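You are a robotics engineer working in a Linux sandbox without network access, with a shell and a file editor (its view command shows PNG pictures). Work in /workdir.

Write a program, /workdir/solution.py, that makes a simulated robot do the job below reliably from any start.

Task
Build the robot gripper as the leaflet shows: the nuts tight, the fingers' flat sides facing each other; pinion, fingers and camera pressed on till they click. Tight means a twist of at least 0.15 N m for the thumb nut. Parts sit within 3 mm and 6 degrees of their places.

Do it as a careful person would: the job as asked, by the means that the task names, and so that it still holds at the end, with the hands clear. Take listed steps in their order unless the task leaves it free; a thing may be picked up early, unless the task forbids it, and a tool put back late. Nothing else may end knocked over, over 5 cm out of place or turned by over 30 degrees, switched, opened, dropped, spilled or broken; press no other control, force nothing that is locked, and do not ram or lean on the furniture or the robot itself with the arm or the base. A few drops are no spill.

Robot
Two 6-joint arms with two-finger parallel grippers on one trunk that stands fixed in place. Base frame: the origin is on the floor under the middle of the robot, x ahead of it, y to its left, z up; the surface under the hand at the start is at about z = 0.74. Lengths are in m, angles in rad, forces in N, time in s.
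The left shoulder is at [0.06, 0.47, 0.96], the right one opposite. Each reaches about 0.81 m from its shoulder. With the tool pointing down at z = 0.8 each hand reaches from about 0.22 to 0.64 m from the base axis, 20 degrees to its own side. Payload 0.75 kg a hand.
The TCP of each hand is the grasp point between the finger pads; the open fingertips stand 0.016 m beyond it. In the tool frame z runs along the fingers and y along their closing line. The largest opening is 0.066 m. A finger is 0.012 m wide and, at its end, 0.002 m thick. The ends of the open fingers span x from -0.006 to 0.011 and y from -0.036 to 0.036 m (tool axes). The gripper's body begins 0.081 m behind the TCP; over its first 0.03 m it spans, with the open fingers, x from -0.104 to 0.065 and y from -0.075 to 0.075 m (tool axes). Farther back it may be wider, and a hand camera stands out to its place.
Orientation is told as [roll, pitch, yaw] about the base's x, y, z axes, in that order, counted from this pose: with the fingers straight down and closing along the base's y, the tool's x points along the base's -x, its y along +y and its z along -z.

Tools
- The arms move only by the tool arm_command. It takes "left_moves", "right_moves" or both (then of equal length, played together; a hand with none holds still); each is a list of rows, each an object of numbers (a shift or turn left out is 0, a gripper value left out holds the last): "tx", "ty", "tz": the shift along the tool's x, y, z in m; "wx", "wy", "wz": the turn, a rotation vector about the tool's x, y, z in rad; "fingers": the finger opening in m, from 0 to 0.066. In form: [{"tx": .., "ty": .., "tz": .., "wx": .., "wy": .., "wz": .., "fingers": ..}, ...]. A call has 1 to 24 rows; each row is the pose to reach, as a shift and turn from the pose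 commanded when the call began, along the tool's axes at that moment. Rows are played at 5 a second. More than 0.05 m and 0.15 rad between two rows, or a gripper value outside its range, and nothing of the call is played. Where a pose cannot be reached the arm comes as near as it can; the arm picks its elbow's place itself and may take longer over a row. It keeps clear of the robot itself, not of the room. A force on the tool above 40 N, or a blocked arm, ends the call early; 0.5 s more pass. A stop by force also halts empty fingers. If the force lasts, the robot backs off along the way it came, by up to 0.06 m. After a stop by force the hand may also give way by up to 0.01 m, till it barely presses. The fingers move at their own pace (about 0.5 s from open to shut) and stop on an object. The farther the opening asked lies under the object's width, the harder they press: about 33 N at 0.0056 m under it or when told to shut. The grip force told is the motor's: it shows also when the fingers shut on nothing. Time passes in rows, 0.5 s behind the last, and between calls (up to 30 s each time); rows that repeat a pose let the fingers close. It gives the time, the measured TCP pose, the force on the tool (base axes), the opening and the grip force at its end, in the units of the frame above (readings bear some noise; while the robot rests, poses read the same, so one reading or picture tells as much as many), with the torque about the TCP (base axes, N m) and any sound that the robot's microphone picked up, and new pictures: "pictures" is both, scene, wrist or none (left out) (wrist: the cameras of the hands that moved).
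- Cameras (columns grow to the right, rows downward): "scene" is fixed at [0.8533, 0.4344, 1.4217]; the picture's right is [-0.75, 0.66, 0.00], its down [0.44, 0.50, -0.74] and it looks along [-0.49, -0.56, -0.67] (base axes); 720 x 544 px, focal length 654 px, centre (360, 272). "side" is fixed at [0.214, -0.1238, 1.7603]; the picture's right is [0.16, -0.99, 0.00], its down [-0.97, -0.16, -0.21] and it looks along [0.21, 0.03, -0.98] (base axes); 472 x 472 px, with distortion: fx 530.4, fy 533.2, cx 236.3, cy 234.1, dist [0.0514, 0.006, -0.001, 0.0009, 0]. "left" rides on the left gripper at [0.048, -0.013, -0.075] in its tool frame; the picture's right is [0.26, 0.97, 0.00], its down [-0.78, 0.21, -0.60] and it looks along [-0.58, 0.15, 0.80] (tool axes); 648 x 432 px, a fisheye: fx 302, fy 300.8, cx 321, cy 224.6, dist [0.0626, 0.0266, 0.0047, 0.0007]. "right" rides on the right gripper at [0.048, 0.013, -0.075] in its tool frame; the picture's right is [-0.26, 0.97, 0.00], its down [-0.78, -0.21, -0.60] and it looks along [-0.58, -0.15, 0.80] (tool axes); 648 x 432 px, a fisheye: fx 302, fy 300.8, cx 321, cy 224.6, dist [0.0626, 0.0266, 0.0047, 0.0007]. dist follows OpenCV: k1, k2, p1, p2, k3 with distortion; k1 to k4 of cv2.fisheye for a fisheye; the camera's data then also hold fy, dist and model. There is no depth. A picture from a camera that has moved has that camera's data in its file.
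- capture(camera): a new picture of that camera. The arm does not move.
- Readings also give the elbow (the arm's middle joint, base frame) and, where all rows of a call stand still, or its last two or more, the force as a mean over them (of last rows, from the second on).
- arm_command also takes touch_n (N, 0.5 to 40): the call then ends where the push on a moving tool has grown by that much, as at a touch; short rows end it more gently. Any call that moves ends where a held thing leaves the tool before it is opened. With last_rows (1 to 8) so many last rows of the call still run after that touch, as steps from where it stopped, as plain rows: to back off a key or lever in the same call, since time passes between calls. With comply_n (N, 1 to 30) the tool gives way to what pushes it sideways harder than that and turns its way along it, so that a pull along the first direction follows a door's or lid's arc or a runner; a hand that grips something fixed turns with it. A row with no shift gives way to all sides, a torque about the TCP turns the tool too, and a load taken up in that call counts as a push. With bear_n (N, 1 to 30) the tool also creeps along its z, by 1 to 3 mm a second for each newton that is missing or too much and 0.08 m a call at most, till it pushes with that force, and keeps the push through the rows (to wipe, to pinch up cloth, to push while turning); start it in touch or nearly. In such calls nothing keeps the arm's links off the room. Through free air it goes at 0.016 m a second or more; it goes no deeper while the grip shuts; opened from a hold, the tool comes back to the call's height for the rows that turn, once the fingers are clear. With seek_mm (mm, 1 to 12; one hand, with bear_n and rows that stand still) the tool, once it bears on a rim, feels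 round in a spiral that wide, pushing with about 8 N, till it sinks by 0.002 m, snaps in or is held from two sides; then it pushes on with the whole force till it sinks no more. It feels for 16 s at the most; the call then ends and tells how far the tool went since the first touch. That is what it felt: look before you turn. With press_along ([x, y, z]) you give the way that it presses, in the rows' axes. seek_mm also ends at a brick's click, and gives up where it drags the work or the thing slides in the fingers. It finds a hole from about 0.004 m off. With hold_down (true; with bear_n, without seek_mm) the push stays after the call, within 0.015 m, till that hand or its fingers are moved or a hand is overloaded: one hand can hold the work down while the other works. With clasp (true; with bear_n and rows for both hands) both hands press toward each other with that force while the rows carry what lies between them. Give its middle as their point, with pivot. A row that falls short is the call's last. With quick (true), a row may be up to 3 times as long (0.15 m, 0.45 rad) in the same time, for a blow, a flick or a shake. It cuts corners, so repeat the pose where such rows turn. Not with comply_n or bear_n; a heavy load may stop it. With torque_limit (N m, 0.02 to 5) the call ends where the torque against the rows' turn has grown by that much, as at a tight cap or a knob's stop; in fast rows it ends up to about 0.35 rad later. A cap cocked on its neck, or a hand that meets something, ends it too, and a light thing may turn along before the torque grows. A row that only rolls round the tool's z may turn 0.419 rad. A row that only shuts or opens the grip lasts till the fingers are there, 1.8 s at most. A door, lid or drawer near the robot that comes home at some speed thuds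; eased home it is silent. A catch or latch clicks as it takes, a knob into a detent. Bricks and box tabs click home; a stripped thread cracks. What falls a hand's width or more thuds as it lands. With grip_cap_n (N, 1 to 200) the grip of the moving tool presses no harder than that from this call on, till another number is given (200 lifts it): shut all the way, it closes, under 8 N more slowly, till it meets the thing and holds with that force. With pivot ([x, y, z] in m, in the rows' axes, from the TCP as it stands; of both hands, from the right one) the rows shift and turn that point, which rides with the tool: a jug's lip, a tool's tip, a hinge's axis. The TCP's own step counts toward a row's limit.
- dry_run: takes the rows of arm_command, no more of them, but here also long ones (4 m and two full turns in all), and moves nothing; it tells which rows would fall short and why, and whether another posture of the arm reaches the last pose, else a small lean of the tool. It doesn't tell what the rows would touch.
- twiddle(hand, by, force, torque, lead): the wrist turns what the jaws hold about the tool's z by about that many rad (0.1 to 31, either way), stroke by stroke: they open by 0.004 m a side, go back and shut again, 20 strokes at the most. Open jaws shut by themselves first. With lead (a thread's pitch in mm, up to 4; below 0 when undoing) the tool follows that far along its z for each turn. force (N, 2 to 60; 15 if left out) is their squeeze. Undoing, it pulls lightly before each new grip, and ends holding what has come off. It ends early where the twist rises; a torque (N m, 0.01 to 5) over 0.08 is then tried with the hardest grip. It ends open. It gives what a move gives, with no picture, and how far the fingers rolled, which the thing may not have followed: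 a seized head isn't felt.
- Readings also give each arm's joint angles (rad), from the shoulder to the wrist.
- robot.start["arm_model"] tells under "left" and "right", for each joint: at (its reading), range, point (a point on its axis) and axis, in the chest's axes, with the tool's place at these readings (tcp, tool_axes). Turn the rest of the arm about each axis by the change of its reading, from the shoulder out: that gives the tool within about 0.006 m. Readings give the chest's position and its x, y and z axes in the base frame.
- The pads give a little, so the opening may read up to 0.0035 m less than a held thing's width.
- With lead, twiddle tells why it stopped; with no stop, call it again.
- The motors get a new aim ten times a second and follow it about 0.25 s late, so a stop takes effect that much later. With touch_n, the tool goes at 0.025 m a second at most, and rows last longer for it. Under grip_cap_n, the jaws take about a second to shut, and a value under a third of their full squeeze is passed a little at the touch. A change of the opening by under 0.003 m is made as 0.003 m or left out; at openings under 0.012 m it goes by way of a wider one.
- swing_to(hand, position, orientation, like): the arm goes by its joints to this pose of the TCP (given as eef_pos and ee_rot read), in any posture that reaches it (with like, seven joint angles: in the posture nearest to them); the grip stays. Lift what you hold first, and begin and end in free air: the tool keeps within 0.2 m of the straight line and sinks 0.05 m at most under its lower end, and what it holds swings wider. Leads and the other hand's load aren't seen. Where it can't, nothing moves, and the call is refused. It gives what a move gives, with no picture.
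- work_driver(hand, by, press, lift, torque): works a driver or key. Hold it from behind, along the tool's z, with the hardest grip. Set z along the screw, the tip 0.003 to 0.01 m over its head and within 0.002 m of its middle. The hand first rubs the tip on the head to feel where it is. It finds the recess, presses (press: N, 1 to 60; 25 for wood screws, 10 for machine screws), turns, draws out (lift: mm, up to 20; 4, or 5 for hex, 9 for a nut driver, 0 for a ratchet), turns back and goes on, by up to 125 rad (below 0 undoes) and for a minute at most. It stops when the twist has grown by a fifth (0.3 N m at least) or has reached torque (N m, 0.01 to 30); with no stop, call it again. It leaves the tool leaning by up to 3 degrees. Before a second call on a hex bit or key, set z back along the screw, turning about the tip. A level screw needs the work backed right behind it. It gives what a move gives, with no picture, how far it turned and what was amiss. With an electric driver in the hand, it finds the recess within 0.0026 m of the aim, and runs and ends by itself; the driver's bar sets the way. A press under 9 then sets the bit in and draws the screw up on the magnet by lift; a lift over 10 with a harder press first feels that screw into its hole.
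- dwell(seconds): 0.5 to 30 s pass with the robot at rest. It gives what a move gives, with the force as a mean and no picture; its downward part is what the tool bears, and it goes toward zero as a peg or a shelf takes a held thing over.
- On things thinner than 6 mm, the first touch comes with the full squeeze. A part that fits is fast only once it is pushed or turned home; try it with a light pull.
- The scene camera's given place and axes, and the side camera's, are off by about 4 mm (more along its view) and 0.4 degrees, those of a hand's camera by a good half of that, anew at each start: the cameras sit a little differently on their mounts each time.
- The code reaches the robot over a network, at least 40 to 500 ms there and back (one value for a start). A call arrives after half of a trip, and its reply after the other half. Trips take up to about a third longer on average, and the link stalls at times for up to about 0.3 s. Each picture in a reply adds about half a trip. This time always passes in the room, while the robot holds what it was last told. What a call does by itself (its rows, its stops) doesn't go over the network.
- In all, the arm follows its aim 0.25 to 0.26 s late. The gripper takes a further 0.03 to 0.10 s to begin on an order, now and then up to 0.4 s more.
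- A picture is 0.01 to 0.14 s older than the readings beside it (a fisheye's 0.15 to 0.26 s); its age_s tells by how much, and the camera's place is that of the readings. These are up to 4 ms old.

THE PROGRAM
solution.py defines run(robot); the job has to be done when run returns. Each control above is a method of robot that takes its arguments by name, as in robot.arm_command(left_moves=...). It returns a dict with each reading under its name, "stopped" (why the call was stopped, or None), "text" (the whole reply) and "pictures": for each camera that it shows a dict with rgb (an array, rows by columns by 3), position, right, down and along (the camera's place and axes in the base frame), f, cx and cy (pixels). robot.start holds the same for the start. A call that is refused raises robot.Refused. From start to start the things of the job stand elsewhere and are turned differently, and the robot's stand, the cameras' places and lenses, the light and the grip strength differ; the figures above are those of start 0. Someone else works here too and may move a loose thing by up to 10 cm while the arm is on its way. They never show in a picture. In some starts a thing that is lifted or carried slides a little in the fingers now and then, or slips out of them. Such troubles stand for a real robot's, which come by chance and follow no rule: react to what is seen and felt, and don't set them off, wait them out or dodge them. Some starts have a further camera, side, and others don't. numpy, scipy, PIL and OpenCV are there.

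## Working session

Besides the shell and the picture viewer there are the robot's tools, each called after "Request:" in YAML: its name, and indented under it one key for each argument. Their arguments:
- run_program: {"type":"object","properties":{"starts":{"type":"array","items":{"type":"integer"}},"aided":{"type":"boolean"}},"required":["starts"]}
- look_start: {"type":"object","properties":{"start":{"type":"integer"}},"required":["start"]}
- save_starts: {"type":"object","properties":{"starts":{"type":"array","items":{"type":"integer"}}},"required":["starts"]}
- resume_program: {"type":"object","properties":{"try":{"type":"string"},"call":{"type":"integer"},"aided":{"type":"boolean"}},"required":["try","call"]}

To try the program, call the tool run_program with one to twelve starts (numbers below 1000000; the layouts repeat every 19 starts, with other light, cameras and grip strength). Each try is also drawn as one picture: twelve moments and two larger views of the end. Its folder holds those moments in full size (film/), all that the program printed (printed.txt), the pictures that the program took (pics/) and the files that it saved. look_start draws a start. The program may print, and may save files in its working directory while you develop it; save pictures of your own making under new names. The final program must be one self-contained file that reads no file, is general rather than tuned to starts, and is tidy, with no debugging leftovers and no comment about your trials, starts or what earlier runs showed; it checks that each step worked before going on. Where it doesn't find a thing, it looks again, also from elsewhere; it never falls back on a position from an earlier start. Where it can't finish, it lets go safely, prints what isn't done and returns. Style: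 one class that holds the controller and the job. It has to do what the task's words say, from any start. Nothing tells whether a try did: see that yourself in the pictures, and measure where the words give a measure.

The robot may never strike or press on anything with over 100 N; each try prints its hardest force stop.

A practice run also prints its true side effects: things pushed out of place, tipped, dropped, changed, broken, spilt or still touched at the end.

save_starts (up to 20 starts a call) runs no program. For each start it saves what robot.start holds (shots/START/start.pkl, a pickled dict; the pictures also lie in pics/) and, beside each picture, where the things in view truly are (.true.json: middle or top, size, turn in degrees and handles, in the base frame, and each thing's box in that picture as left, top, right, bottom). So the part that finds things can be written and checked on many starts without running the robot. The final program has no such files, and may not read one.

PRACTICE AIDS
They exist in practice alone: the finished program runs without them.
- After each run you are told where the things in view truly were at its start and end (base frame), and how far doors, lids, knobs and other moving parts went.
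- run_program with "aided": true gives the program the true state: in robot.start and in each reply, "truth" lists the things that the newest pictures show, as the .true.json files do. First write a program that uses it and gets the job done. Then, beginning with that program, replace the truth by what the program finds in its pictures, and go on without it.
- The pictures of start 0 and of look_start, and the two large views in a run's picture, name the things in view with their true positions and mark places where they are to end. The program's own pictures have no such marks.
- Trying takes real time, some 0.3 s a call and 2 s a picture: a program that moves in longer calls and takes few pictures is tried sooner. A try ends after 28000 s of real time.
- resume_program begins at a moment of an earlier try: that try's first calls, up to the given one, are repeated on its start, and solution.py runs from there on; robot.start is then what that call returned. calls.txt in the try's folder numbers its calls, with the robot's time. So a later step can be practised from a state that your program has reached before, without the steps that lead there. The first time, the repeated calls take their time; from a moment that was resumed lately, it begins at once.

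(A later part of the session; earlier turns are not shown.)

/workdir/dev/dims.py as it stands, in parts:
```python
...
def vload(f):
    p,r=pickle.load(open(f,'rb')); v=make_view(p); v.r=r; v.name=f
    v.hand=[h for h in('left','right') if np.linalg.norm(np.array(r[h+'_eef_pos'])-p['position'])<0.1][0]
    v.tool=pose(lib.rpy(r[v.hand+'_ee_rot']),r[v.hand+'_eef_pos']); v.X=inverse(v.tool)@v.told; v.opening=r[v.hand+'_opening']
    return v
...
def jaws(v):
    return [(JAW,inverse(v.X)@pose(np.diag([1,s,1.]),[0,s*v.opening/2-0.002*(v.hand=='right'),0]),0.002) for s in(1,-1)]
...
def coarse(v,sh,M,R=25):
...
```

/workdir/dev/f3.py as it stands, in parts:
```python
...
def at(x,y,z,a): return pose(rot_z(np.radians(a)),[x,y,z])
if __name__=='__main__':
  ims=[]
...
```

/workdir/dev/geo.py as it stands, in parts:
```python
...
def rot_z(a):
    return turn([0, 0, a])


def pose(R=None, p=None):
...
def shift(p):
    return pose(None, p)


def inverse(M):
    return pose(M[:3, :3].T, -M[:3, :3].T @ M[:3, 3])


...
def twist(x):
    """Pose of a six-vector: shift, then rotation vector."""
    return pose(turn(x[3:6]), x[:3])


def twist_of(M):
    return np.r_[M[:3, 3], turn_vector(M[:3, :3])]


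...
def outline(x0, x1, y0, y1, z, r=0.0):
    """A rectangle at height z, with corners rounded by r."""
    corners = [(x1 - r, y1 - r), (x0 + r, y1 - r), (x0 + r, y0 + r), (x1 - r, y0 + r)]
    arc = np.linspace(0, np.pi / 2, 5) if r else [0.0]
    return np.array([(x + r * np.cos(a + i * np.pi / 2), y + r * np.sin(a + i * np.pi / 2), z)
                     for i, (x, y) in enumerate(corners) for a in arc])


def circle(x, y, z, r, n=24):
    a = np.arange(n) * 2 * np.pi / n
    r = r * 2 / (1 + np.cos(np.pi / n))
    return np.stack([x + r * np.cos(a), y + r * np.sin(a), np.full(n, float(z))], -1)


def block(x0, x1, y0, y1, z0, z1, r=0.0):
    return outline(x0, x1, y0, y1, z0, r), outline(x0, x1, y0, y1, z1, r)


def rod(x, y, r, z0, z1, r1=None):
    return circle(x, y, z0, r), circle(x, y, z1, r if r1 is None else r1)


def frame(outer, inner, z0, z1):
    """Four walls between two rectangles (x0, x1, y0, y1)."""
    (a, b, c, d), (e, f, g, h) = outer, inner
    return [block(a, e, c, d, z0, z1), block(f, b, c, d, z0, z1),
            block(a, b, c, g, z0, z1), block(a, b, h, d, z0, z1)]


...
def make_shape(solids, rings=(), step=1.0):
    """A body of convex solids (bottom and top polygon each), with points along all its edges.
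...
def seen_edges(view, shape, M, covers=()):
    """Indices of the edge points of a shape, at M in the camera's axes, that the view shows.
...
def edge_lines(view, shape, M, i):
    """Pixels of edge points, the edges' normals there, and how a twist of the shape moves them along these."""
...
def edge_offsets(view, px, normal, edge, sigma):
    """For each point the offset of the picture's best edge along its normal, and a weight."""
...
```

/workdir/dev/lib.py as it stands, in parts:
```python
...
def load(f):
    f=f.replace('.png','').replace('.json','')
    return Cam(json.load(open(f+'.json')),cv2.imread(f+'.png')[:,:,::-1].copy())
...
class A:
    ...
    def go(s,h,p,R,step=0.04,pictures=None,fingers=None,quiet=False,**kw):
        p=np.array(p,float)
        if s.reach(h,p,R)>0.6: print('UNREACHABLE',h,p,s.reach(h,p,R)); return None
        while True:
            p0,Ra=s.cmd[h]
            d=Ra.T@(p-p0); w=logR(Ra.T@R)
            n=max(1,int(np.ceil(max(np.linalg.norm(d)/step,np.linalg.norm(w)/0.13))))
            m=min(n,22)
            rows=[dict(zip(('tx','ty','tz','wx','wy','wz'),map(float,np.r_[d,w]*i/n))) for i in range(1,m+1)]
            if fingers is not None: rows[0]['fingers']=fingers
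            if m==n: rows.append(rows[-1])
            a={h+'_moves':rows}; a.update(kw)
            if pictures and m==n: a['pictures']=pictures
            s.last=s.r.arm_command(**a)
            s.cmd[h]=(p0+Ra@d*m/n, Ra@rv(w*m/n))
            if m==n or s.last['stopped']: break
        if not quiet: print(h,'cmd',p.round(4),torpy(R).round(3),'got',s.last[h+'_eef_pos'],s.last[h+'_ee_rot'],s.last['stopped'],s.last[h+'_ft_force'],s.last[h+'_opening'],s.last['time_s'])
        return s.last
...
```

View /workdir/tmp/a.png

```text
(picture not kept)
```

```bash
cd /workdir
cd dev; cat > parts.py <<'EOF'
from geo import *
STUDS = [(x, y) for x in (22.5, -22.5) for y in (62, -62)]


def kit_shapes():
    base = [block(-30, 30, -74, 74, 0, 6, 4), block(-62, -29, -16, 16, 0, 6)]
    base += frame((-15.4, 15.4, -36.9, 14.9), (-12.4, 12.4, -33.9, 11.9), 6, 18)
    base += frame((-57.1, -40.8, -10.2, 10.2), (-53.2, -44.7, -6.25, 6.25), 6, 20)
    for x, y in STUDS:
        a, b = np.sign([x, y])
        base += [rod(x, y, 6, 6, 42), rod(x, y, 2.9, 42, 67.4), rod(x, y, 2.9, 67.4, 68.4, 2),
                 block(*sorted([a * 30.4, a * 38.4]), *sorted([b * 56.4, b * 74.4]), 0, 8),
                 block(*sorted([a * 12.4, a * 38.4]), *sorted([b * 74.4, b * 82.4]), 0, 8)]
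    rim = outline(-30, 30, -74, 74, 0, 4)
    ends = [np.vstack([rim[:10], [[-30, 52, 0], [30, 52, 0]]]), np.vstack([rim[10:], [[30, -52, 0], [-30, -52, 0]]])]
    track = [block(-30, 30, -74, 74, 0, 4, 4), block(17.3, 30, -53, 53, 4, 15), block(-30, -17.3, -53, 53, 4, 15),
             block(-9, 9, -53, 53, 4, 8)] + [(e + [0, 0, 4], e + [0, 0, 15]) for e in ends]
    return {
        'base': make_shape(base, step=1.5),
        'servo': make_shape([block(-11.9, 11.9, -22.4, 22.4, 0, 33.9, 1), rod(0, 11, 4, 33.9, 45), rod(0, 11, 2.9, 45, 50.6)],
                            [(circle(x, y, 34.2, 1.5, 12), 1) for x in (9, -9) for y in (19.5, -19.5)]),
        'track': make_shape(track, [(circle(x, y, 15, 3.4), 1) for x, y in STUDS] + [(circle(0, 0, 8, 5.3), 1)]
                            + [(circle(x, y, 0, 3.4), -1) for x, y in STUDS] + [(circle(0, 0, 0, 5.3), -1)], 1.5),
        'pinion': make_shape([rod(0, 0, 10.6, 0, 7.2), rod(0, 0, 6.5, 7.2, 16)], [(circle(0, 0, 0, 3.15), -1)]),
        'rack': make_shape([block(9.3, 17, 0, 62, 0, 10), block(-8, 9.3, 0, 20, 4, 10), block(-8, 8, 0, 20, 10, 18),
                            block(-3.8, 3.8, 5.2, 14.8, 18, 29)]),
        'keeper': make_shape([block(-7.5, 7.5, -74, 74, 0, 4, 3.5)],
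                             [(circle(0, y, z, 3.4), s) for y in (62, -62) for z, s in ((4, 1), (0, -1))], 1.5),
        'nut': make_shape([rod(0, 0, 10.75, 4, 16), rod(0, 0, 6.5, 0, 4)],
                          [(circle(0, 0, 16, 3.1), 1), (circle(0, 0, 0, 3.1), -1)]),
        'finger': make_shape([block(-8, 8, -9, 9, 0, 11), (outline(-8, 8, -9, 9, 11), outline(-8, 8, -9, -0.3, 48)),
                              block(-5.45, 5.45, -7.1, -2.2, 48, 65)], [(outline(-4, 4, -5, 5, 0), -1)]),
        'pad': make_shape([block(-9, 9, -6, 6, 0, 22)]),
        'camera': make_shape([block(-10.9, 10.9, -13, 13, 11.3, 34.7, 1.5), block(-4, 4, -6, 6, 0, 11.3), rod(0, 0, 7, 34.7, 43)],
                             [(circle(0, 0, 43, 4.7), 1)]),
    }
S=kit_shapes()
EOF
cat > cal.py <<'EOF'
from dims import *
from parts import S
import glob,time
def fit(v,sh,M,sigmas=(8,6,4,3,2,1.5,1,1)):
    for sg in sigmas:
        i=seen_edges(v,sh,M,jaws(v)); px,n,J=edge_lines(v,sh,M,i); o,w=edge_offsets(v,px,n,sh.edge[i],sg)
        w2=w/(1+(o/(0.6*sg))**2)
        M=M@twist(np.linalg.solve(J.T@(J*w2[:,None])+np.diag([1/0.003**2]*3+[1/0.05**2]*3),J.T@(w2*o)))
    return M,(w*(abs(o)<0.7)).sum()/w.sum(),len(i)
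if __name__=='__main__':
  out={}
  t=time.time()
  for s in (0,4,7,10):
    D=f'../runs/009_start{s}/'; Bp=np.load(D+'B.npy')
    for h in('right','left'):
        L=[]
        for f in sorted(glob.glob(D+h+'[0-9]*.pkl')):
            v=vload(f); M,q,n=fit(v,S['base'],coarse(v,S['base'],inverse(v.told)@shift(Bp),26))
            L.append(dict(tool=v.tool,X=v.X,cam=shift(Bp)@inverse(M),q=q,n=n,told=v.told,F=v.r[h+'_ft_force'],J=v.r[h+'_joint angles']))
        out[s,h]=L; print(s,h,np.array([l['q'] for l in L]).round(1).tolist())
  pickle.dump(out,open('cal.pkl','wb')); print(time.time()-t)
EOF
python3 cal.py
cat > cal2.py <<'EOF'
from dims import *
from scipy.optimize import least_squares
out=pickle.load(open('cal.pkl','rb'))
for (s,h),L in out.items():
    L=[l for l in L if l['q']>0.7]
    q=np.array([lib.ik(h,l['tool'],0.6059) for l in L]); X=L[0]['X']
    def err(x,k): return twist_of(inverse(lib.fk(h,q[k]+x[:6])@X@twist(x[6:12])@inverse(X))@L[k]['cam']@inverse(X@twist(x[6:12]))@X@twist(x[6:12])@inverse(X))
    def tool(x,k): return L[k]['cam']@inverse(X@twist(x[6:12]))
    def e(x,k): return twist_of(inverse(lib.fk(h,q[k]+x[:6]))@shift(x[12:15])@tool(x,k))
    W=np.array([1e3]*3+[200]*3)
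    r=least_squares(lambda x:np.r_[np.concatenate([e(x,k)*W for k in range(len(L))]),x[6:9]/0.003,x[9:12]/0.004,x[12:15]/0.002],np.zeros(15))
    E0=np.array([e(np.zeros(15),k) for k in range(len(L))]); E=np.array([e(r.x,k) for k in range(len(L))])
    print(s,h,len(L),'raw',np.sqrt((E0**2).mean(0))*1e3,'fit',E.std(0)*1e3); print('   dq',r.x[:6]*1e3,'cam',r.x[6:12]*1e3,'B',r.x[12:]*1e3)
    if s==0:
        for k in range(0,12): 
            qq=lib.ik(h,shift(r.x[12:15])@tool(r.x,k),0.6059)
            if qq is not None: print('     ',q[k],(qq-q[k])*1e3)
EOF
python3 cal2.py
```

```text
0 right [0.8, 0.9, 0.9, 0.8, 0.8, 0.8, 0.9, 0.9, 0.8, 0.8, 0.9, 0.9, 0.8, 0.8, 0.8, 0.8, 0.8, 0.8, 0.8, 0.8, 0.9, 0.9, 0.8, 0.9, 0.9, 0.8, 0.9, 0.9, 0.8, 0.8]
0 left [0.9, 0.9, 0.9, 0.9, 0.9, 0.9, 0.9, 0.9, 0.6, 0.8, 0.9, 0.9, 0.8, 0.8, 0.9, 0.9, 0.8, 0.9, 0.9, 0.9, 0.9, 0.8, 0.9, 0.9, 0.8, 0.8, 0.6, 0.6, 0.9, 0.9]
4 right [0.4, 0.4, 0.8, 0.8, 0.4, 0.4, 0.5, 0.5, 0.3, 0.4, 0.4, 0.3, 0.4, 0.4, 0.4, 0.4, 0.4, 0.4, 0.4, 0.3, 0.5, 0.5, 0.4, 0.5, 0.4, 0.3, 0.4, 0.4, 0.4, 0.3]
4 left [0.3, 0.3, 0.5, 0.5, 0.4, 0.3, 0.4, 0.4, 0.4, 0.3, 0.3, 0.3, 0.5, 0.5, 0.3, 0.3, 0.3, 0.3, 0.4, 0.4, 0.4, 0.4, 0.3, 0.3, 0.4, 0.4, 0.4, 0.4, 0.4, 0.4]
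7 right [0.9, 0.8, 0.9, 0.8, 0.8, 0.9, 0.9, 0.8, 0.8, 0.8, 0.9, 0.9, 0.9, 0.9, 0.9, 0.9, 0.8, 0.8, 0.9, 0.8, 0.9, 0.9, 0.8, 0.8, 0.8, 0.8, 0.8, 0.8, 0.9, 0.9]
7 left [0.9, 0.9, 0.8, 0.8, 0.9, 0.8, 0.8, 0.8, 0.8, 0.8, 0.9, 0.9, 0.8, 0.9, 0.9, 0.9, 0.8, 0.8, 0.8, 0.8, 0.8, 0.8, 0.9, 0.8, 0.6, 0.6, 0.8, 0.8, 0.8, 0.8]
10 right [0.8, 0.8, 0.8, 0.8, 0.8, 0.8, 0.9, 0.9, 0.8, 0.8, 0.8, 0.8, 0.8, 0.8, 0.9, 0.8, 0.8, 0.8, 0.9, 0.9, 0.8, 0.8, 0.8, 0.8, 0.9, 0.9, 0.8, 0.9, 0.8, 0.8]
10 left [0.9, 0.9, 0.8, 0.8, 0.8, 0.9, 0.8, 0.9, 0.9, 0.9, 0.8, 0.9, 0.9, 0.9, 0.8, 0.8, 0.9, 0.9, 0.8, 0.9, 0.9, 0.9, 0.9, 0.9, 0.9, 0.9, 0.8, 0.8, 0.9, 0.9]
150.82496786117554
0 right 30 raw [ 1.8   2.28  3.61 15.13  8.97 15.95] fit [0.31 0.28 0.27 1.39 1.6  1.04]
   dq [  3.2   -2.21   0.49  -4.34 -15.62  20.66] cam [ 1.29  1.56 -1.13 -2.06  1.3   0.83] B [2.79 4.88 0.56]
      [ 0.99 -0.95  1.3  -0.14  0.97  2.34] [  2.71  -2.35  -1.45  -3.03 -14.32  18.8 ]
      [ 1.   -0.92  1.32 -0.15  0.96  2.35] [  2.51  -2.6    0.96  -1.5  -15.43  18.87]
      [ 0.45 -0.7   1.09  0.56  1.19 -1.17] [  2.62   0.38  -3.4   -4.99 -11.22  21.75]
      [ 0.45 -0.68  1.11  0.57  1.18 -1.17] [  3.05  -3.13   3.37  -3.6  -17.71  19.65]
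      [ 0.79 -0.84  1.04 -0.05  1.17  0.54] [  1.6   -0.33  -3.71  -1.78 -11.71  17.91]
      [ 0.79 -0.84  1.04 -0.05  1.18  0.55] [  1.99  -2.59   0.72  -1.36 -16.46  18.43]
      [ 0.74 -0.92  1.42  0.06  0.66  1.94] [  2.21  -3.07   1.97   0.06 -17.86  15.19]
      [ 0.74 -0.89  1.42  0.05  0.67  1.94] [  2.69  -3.39   4.25  -5.23 -17.6   20.73]
      [ 0.41 -0.95  1.36  0.48  0.98 -1.7 ] [  1.82  -1.29   1.88  -1.19 -16.21  15.79]
      [ 0.41 -0.95  1.37  0.49  0.98 -1.71] [  1.41  -2.03   1.81  -0.79 -15.37  15.09]
      [ 0.67 -0.96  1.49  0.22  0.47 -1.25] [  3.04  -1.97  -0.28  -2.29 -14.07  18.68]
      [ 0.67 -0.93  1.49  0.22  0.46 -1.25] [  4.54  -1.15  -3.02  -9.02 -11.65  23.79]
0 left 27 raw [ 7.72  5.5   1.24 26.31 23.37 42.35] fit [0.23 0.27 0.2  1.5  1.31 0.91]
   dq [  1.22   0.97  -3.45 -14.4  -29.58  50.73] cam [-1.21  0.49  2.29 -3.2   1.98  1.61] B [4.44 1.92 0.22]
      [-0.96 -0.66  1.04  0.01  0.61 -1.68] [  1.16   2.09  -3.62 -11.72 -30.27  47.45]
      [-0.95 -0.63  1.04 -0.    0.6  -1.67] [  0.57   2.89  -6.74  -9.01 -27.19  44.39]
      [-0.88 -0.51  0.65 -0.1   1.02 -0.84] [  0.63  -1.83   3.55 -12.99 -35.7   49.91]
      [-0.88 -0.48  0.65 -0.1   1.02 -0.83] [  1.13  -0.74  -0.06 -12.53 -32.19  50.62]
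      [-0.83 -0.62  0.86 -0.26  1.01  0.69] [  0.89   0.54  -2.91 -13.91 -30.15  49.09]
      [-0.83 -0.59  0.87 -0.26  1.    0.7 ] [  1.05   0.97  -3.26 -14.82 -30.32  49.44]
      [-1.04 -0.71  0.9   0.3   0.8   0.55] [  2.28   4.28 -12.91 -19.22 -19.4   57.75]
      [-1.04 -0.72  0.93  0.31  0.79  0.55] [  2.14   3.24  -9.82 -16.6  -21.59  54.72]
      [-0.68 -0.34  0.35 -0.37  1.32  1.68] [  2.05  -6.14  10.57 -16.7  -37.13  53.3 ]
      [-0.82 -0.74  0.96 -0.37  1.01  1.69] [  0.68  -0.56  -0.27 -14.67 -33.75  50.76]
      [-0.82 -0.72  0.96 -0.37  1.    1.69] [  0.78   0.19  -1.74 -14.96 -32.67  51.78]
      [-0.81 -0.49  0.6  -0.17  1.17  0.73] [  0.16  -1.42  -0.45 -13.19 -31.16  49.23]
4 right 2 raw [ 0.24  5.62  6.01 64.24 43.01 97.1 ] fit [0.12 0.13 0.15 0.48 0.68 0.51]
   dq [-35.52 -40.7   72.37  83.44 -33.99  43.23] cam [-0.05 -0.03 -0.01 -0.01  0.01  0.01] B [0.02 0.02 0.01]Traceback (most recent call last):
  File "/workdir/dev/cal2.py", line 6, in <module>
    q=np.array([lib.ik(h,l['tool'],0.6059) for l in L]); X=L[0]['X']
                                                           ~^^^
IndexError: list index out of range
```

```bash
cd /workdir/dev; cat > cal3.py <<'EOF'
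from cal import *
from scipy.optimize import least_squares
out=pickle.load(open('cal.pkl','rb'))
def solve(h,L,extra=False):
    q=np.array([lib.ik(h,l['tool'],0.6059) for l in L]); X=L[0]['X']
    def e(x,k): return twist_of(inverse(lib.fk(h,q[k]+x[:6]))@shift(x[12:15])@L[k]['cam']@inverse(X@twist(x[6:12])))
    W=np.array([1e3]*3+[200]*3)
    r=least_squares(lambda x:np.r_[np.concatenate([e(x,k)*W for k in range(len(L))]),x[:6]/[.01,.01,.01,.05,.05,.05],x[6:9]/0.003,x[9:12]/0.004,x[12:15]/0.003],np.zeros(15),loss='soft_l1')
    return r.x,np.array([e(r.x,k) for k in range(len(L))]),q
s=4; D=f'../runs/009_start{s}/'; Bp=np.load(D+'B.npy')
for h in('right','left'):
    fs=sorted(glob.glob(D+h+'[0-9]*.pkl')); L=out[s,h]
    best=(0,)
    v=vload(fs[0])
    for a in np.arange(-0.2,0.21,0.04):
        r=fit(v,S['base'],coarse(v,S['base'],inverse(v.told)@pose(rot_z(a),Bp),36))
        if r[1]>best[0]: best=(r[1],r[0])
    L[0].update(q=best[0],cam=shift(Bp)@inverse(best[1]))
    for k,f in enumerate(fs):
        if k<4 or k%6==0: x,_,_=solve(h,[l for l in L if l['q']>0.7])
        v=vload(f); cam=shift(-x[12:15])@lib.fk(h,lib.ik(h,v.tool,0.6059)+x[:6])@v.X@twist(x[6:12])
        M,q,n=fit(v,S['base'],coarse(v,S['base'],inverse(cam)@shift(Bp),15)); L[k].update(q=q,cam=shift(Bp)@inverse(M))
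pickle.dump(out,open('cal.pkl','wb'))
for (s,h),L in out.items():
    L=[l for l in L if l['q']>0.7]; x,E,q=solve(h,L)
    print(s,h,len(L),'fit',E.std(0)*1e3,'max',abs(E).max(0)*1e3); print('   dq',x[:6]*1e3,'cam',x[6:12]*1e3,'B',x[12:]*1e3)
EOF
python3 cal3.py
```

```text
0 right 30 fit [0.3  0.29 0.26 1.33 1.58 1.  ] max [0.75 0.67 0.64 3.26 4.05 2.92]
   dq [  3.66  -1.42  -0.6   -4.37 -15.41  20.97] cam [ 1.29  1.57 -1.15 -1.99  1.26  0.94] B [2.81 5.22 0.49]
0 left 27 fit [0.19 0.24 0.19 1.21 0.85 0.87] max [0.38 0.63 0.48 3.96 2.1  1.49]
   dq [  4.25   0.92  -3.17 -15.37 -29.6   53.7 ] cam [-1.15  0.53  2.25 -3.2   1.75  1.74] B [5.85 3.04 0.21]
4 right 30 fit [0.24 0.26 0.21 1.66 1.01 1.1 ] max [0.46 0.53 0.81 3.88 2.83 2.62]
   dq [-28.16  -4.88   2.3   82.7   -0.65  60.12] cam [-0.43  0.44  0.63 -1.99  0.15  0.46] B [0.32 7.87 0.88]
4 left 30 fit [0.24 0.27 0.34 1.47 1.62 1.4 ] max [0.5  0.75 0.74 3.41 3.32 4.94]
   dq [ -9.5    2.2   -0.34  33.9  -53.76  99.17] cam [0.59 2.68 2.22 0.79 4.88 3.4 ] B [10.34  6.31 -0.12]
7 right 30 fit [0.17 0.19 0.19 1.21 1.24 1.23] max [0.48 0.36 0.37 2.52 3.29 4.99]
   dq [  2.74  -0.63   2.16 -11.36  10.72  21.12] cam [ 0.95  1.18 -1.09 -3.62  0.27  0.26] B [-2.66  4.11 -0.21]
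7 left 28 fit [0.15 0.28 0.25 1.3  1.41 1.15] max [0.52 0.84 0.56 3.42 3.9  3.84]
   dq [  8.58   5.83  -5.86 -15.74  62.93 -10.46] cam [ 0.16  1.32 -0.64 -5.52  4.22  2.41] B [-9.58  3.51 -1.25]
10 right 30 fit [0.24 0.33 0.28 1.56 1.39 1.13] max [0.54 1.13 0.62 3.92 3.41 2.73]
   dq [  0.15  -1.52   2.9    2.05 -18.38  17.94] cam [-0.18  1.36 -4.55 -5.72 -0.57 -0.27] B [1.97 5.35 0.09]
10 left 30 fit [0.37 0.23 0.39 1.19 1.34 0.97] max [1.42 0.79 1.16 2.72 5.05 2.33]
   dq [ 18.02  -4.54   0.3  -64.1  -10.25  11.5 ] cam [ 0.87  0.6   1.5  -1.58  0.14  0.11] B [1.73 0.78 0.72]
```

```bash
cd /workdir; ls -la dev; ls runs; cat dev/lib.py
```

```text
total 264
drwxr-xr-x 3 agent agent   4096 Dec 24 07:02 .
drwxr-xr-x 8 agent agent   4096 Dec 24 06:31 ..
drwxr-xr-x 2 agent agent   4096 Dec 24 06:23 __pycache__
-rw-r--r-- 1 agent agent   2017 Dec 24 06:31 ba0.py
-rw-r--r-- 1 agent agent 187509 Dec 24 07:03 cal.pkl
-rw-r--r-- 1 agent agent   1014 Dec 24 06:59 cal.py
-rw-r--r-- 1 agent agent   1135 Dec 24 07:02 cal2.py
-rw-r--r-- 1 agent agent   1549 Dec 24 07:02 cal3.py
-rw-r--r-- 1 agent agent   3481 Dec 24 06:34 dims.py
-rw-r--r-- 1 agent agent   1121 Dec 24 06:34 f1.py
-rw-r--r-- 1 agent agent   1345 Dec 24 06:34 f2.py
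-rw-r--r-- 1 agent agent   2750 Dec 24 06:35 f3.py
-rw-r--r-- 1 agent agent   1517 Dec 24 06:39 f4.py
-rw-r--r-- 1 agent agent   1594 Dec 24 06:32 fg0.py
-rw-r--r-- 1 agent agent  11498 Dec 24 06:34 geo.py
-rw-r--r-- 1 agent agent    903 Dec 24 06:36 lf.py
-rw-r--r-- 1 agent agent   7810 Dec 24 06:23 lib.py
-rw-r--r-- 1 agent agent   2686 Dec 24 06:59 parts.py
002_start1
003_start0
004_start0
005_start0
006_start0
006_start1
006_start2
007_start0
008_start11
008_start12
008_start8
009_start0
009_start10
009_start4
009_start7
import numpy as np, json, cv2, pickle, glob, os, time
from scipy.spatial.transform import Rotation as Rot
R0=np.diag([-1.,1,-1])
def rpy(r): return Rot.from_euler('xyz',r).as_matrix()@R0
def torpy(R): return Rot.from_matrix(R@R0).as_euler('xyz')
def rv(w): return Rot.from_rotvec(np.asarray(w,float)).as_matrix()
def logR(R): return Rot.from_matrix(R).as_rotvec()
def T(R=None,p=None):
    M=np.eye(4)
    if R is not None: M[:3,:3]=R
    if p is not None: M[:3,3]=p
    return M
def inv(M): return T(M[:3,:3].T,-M[:3,:3].T@M[:3,3])
def ap(M,P): return np.asarray(P)@M[:3,:3].T+M[:3,3]
def unit(v): v=np.asarray(v,float); return v/np.linalg.norm(v)
class Cam:
    def __init__(s,d,rgb=None):
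        s.d=d; s.rgb=d.get('rgb') if rgb is None else rgb
        R=np.array([d['right'],d['down'],d['along']],float).T
        u,_,vt=np.linalg.svd(R); s.T=T(u@vt,d['position'])
        s.f=np.array([d['f'],d.get('fy',d['f'])]); s.c=np.array([d['cx'],d['cy']]); s.model=d.get('model'); s.k=np.array(d.get('dist',[0]*5),float)
    def pc(s,P):
        P=np.asarray(P,float); x,y,z=P[...,0],P[...,1],P[...,2]; k=s.k
        if s.model=='fisheye':
            r=np.hypot(x,y)+1e-12; t=np.arctan2(r,z); t2=t*t
            g=t*(1+t2*(k[0]+t2*(k[1]+t2*(k[2]+t2*k[3]))))/r
            return np.stack([x*g,y*g],-1)*s.f+s.c
        x=x/z;y=y/z;r2=x*x+y*y; g=1+r2*(k[0]+r2*(k[1]+r2*k[4]))
        return np.stack([x*g+2*k[2]*x*y+k[3]*(r2+2*x*x),y*g+k[2]*(r2+2*y*y)+2*k[3]*x*y],-1)*s.f+s.c
    def proj(s,P): return s.pc(ap(inv(s.T),P))
    def rc(s,uv):
        q=(np.asarray(uv,float)-s.c)/s.f; k=s.k
        if s.model=='fisheye':
            d=np.linalg.norm(q,axis=-1)+1e-12; t=d.copy()
            for _ in range(8):
                t2=t*t; t=t-(t*(1+t2*(k[0]+t2*(k[1]+t2*(k[2]+t2*k[3]))))-d)/(1+t2*(3*k[0]+t2*(5*k[1]+t2*(7*k[2]+t2*9*k[3]))))
            return np.concatenate([q*(np.sin(t)/d)[...,None],np.cos(t)[...,None]],-1)
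        p=q.copy()
        for _ in range(8):
            p=p+q-(s.pc(np.concatenate([p,np.ones(p.shape[:-1]+(1,))],-1))-s.c)/s.f
        v=np.concatenate([p,np.ones(p.shape[:-1]+(1,))],-1); return v/np.linalg.norm(v,axis=-1,keepdims=True)
    def ray(s,uv): return s.rc(uv)@s.T[:3,:3].T
    def hit(s,uv,z):
        r=s.ray(uv); o=s.T[:3,3]; return o+r*((z-o[2])/r[...,2])[...,None]
def load(f):
    f=f.replace('.png','').replace('.json','')
    return Cam(json.load(open(f+'.json')),cv2.imread(f+'.png')[:,:,::-1].copy())
def grid(ims,n):
    h=max(i.shape[0] for i in ims); w=max(i.shape[1] for i in ims)
    ims=[np.pad(i,((0,h-i.shape[0]),(0,w-i.shape[1]),(0,0))) for i in ims]
    while len(ims)%n: ims.append(ims[0]*0)
    return np.vstack([np.hstack(ims[i:i+n]) for i in range(0,len(ims),n)])
def save(f,rgb): cv2.imwrite(f,np.ascontiguousarray(rgb[:,:,::-1]))
class Kin:
    def __init__(s,m):
        J=[0,1,3,4,5,6]; s.q0=np.array(m['at'])[J]; s.lim=np.array(m['range'])[J]
        s.pt=np.array(m['point'])[J]+[0,0,0.9601]; s.ax=np.array([unit(m['axis'][j]) for j in J])
        u,_,vt=np.linalg.svd(np.array(m['tool_axes']).T); s.M=T(u@vt,np.array(m['tcp'])+[0,0,0.9601])
    def fk(s,q,jac=False):
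        M=np.eye(4); A=[];P=[]
        for a,p,d in zip(s.ax,s.pt,np.asarray(q)-s.q0):
            A.append(M[:3,:3]@a);P.append(ap(M,p))
            R=rv(a*d); M=M@T(R,p-R@p)
        M=M@s.M
        if jac:
            A=np.array(A);P=np.array(P); return M,np.vstack([np.cross(A,M[:3,3]-P).T,A.T])
        return M
class A:
    def __init__(s,robot):
        s.r=robot; s.last=robot.start
        s.cmd={h:(np.array(robot.start[h+'_eef_pos']),rpy(robot.start[h+'_ee_rot'])) for h in('left','right')}
        s.log=[]
    def pose(s,h): return T(rpy(s.last[h+'_ee_rot']),s.last[h+'_eef_pos'])
    def reach(s,h,p,R):
        return np.linalg.norm(np.array(p)-0.2*R[:,2]-[0.06,0.47 if h=='left' else -0.47,0.96])
    def go(s,h,p,R,step=0.04,pictures=None,fingers=None,quiet=False,**kw):
        p=np.array(p,float)
        if s.reach(h,p,R)>0.6: print('UNREACHABLE',h,p,s.reach(h,p,R)); return None
        while True:
            p0,Ra=s.cmd[h]
            d=Ra.T@(p-p0); w=logR(Ra.T@R)
            n=max(1,int(np.ceil(max(np.linalg.norm(d)/step,np.linalg.norm(w)/0.13))))
            m=min(n,22)
            rows=[dict(zip(('tx','ty','tz','wx','wy','wz'),map(float,np.r_[d,w]*i/n))) for i in range(1,m+1)]
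            if fingers is not None: rows[0]['fingers']=fingers
            if m==n: rows.append(rows[-1])
            a={h+'_moves':rows}; a.update(kw)
            if pictures and m==n: a['pictures']=pictures
            s.last=s.r.arm_command(**a)
            s.cmd[h]=(p0+Ra@d*m/n, Ra@rv(w*m/n))
            if m==n or s.last['stopped']: break
        if not quiet: print(h,'cmd',p.round(4),torpy(R).round(3),'got',s.last[h+'_eef_pos'],s.last[h+'_ee_rot'],s.last['stopped'],s.last[h+'_ft_force'],s.last[h+'_opening'],s.last['time_s'])
        return s.last
def lp(f):
    p,r=pickle.load(open(f,'rb')); c=Cam(p); c.r=r; return c
def up(im,k=2,g=1.0):
    if g!=1: im=(255*(im/255.)**g).astype(np.uint8)
    return cv2.resize(np.ascontiguousarray(im),None,fx=k,fy=k,interpolation=cv2.INTER_CUBIC)
def Rx(a): c,s=np.cos(a),np.sin(a); return np.array([[1,0,0],[0,c,-s],[0,s,c]])
def Ry(a): c,s=np.cos(a),np.sin(a); return np.array([[c,0,s],[0,1,0],[-s,0,c]])
def Rz(a): c,s=np.cos(a),np.sin(a); return np.array([[c,-s,0],[s,c,0],[0,0,1]])
CT=np.array([[0,0,1.],[0,1,0],[-1,0,0]])
L1,L2,L3=0.30594,0.3,0.1998
def SH(h): return np.array([0.06,0.47 if h=='left' else -0.47,0.9601])
def fk(h,q):
    B=Rz(q[0]); U=B@Ry(q[1]); F=U@Ry(q[2]); W=F@Rx(q[3])@Ry(q[4])@Rx(q[5])
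    return T(W@CT,SH(h)+L1*U[:,0]+L2*F[:,0]+L3*W[:,0])
def ik(h,M,lim=0.601):
    w=M[:3,3]-L3*M[:3,2]-SH(h); d=np.linalg.norm(w)
    if d>lim or d<0.15: return None
    q0=np.arctan2(w[1],w[0]); q2=np.arccos((d*d-L1*L1-L2*L2)/(2*L1*L2))
    q1=-np.arcsin(w[2]/d)-np.arctan2(L2*np.sin(q2),L1+L2*np.cos(q2))
    W=(Rz(q0)@Ry(q1+q2)).T@M[:3,:3]@CT.T
    return np.array([q0,q1,q2,np.arctan2(W[1,0],-W[2,0]),np.arccos(np.clip(W[0,0],-1,1)),np.arctan2(W[0,1],W[0,2])])
class B:
    def __init__(s,robot):
        s.r=robot; s.last=robot.start
        s.cmd={h:s.pose(h) for h in('left','right')}
    def pose(s,h): return T(rpy(s.last[h+'_ee_rot']),s.last[h+'_eef_pos'])
    def q(s,h): return ik(h,s.pose(h),0.6059)
    def play(s,h,Ms,fingers=None,**kw):
        for i in range(0,len(Ms),24):
            I=inv(s.cmd[h]); rows=[]
            for M in Ms[i:i+24]:
                D=I@M; rows.append(dict(zip(('tx','ty','tz','wx','wy','wz'),map(float,np.r_[D[:3,3],logR(D[:3,:3])]))))
            if fingers is not None: rows[0]['fingers']=fingers
            s.last=s.r.arm_command(**{h+'_moves':rows},**kw)
            if s.last['stopped']:
                print('STOP',s.last['stopped']); s.cmd[h]=s.pose(h); return s.last
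            s.cmd[h]=M
        return s.last
    def goq(s,h,q,**kw):
        qa=ik(h,s.cmd[h],0.6059)
        n=1
        while 1:
            Ms=[fk(h,qa+(q-qa)*i/n) for i in range(n+1)]
            Ds=[inv(a)@b for a,b in zip(Ms,Ms[1:])]
            if max(max(np.linalg.norm(D[:3,3])/0.045,np.linalg.norm(logR(D[:3,:3]))/0.14) for D in Ds)<1: break
            n+=1
        return s.play(h,Ms[1:]+Ms[-1:],**kw)
    def go(s,h,p,R,**kw):
        q=ik(h,T(R,p))
        if q is None or abs(q[5])>3.0: print('UNREACH',h,p,q); return None
        return s.goq(h,q,**kw)
    def line(s,h,M,step=0.02,**kw):
        A=s.cmd[h]; D=inv(A)@M; w=logR(D[:3,:3]); n=max(1,int(np.ceil(max(np.linalg.norm(D[:3,3])/step,np.linalg.norm(w)/0.13))))
        return s.play(h,[A@T(rv(w*i/n),D[:3,3]*i/n) for i in range(1,n+1)],**kw)
    def snap(s,h,tag):
        c=s.r.capture(camera=h)
        pickle.dump((c['pictures'][h],{k:v for k,v in s.last.items() if k!='pictures'}),open(tag+'.pkl','wb'))
```

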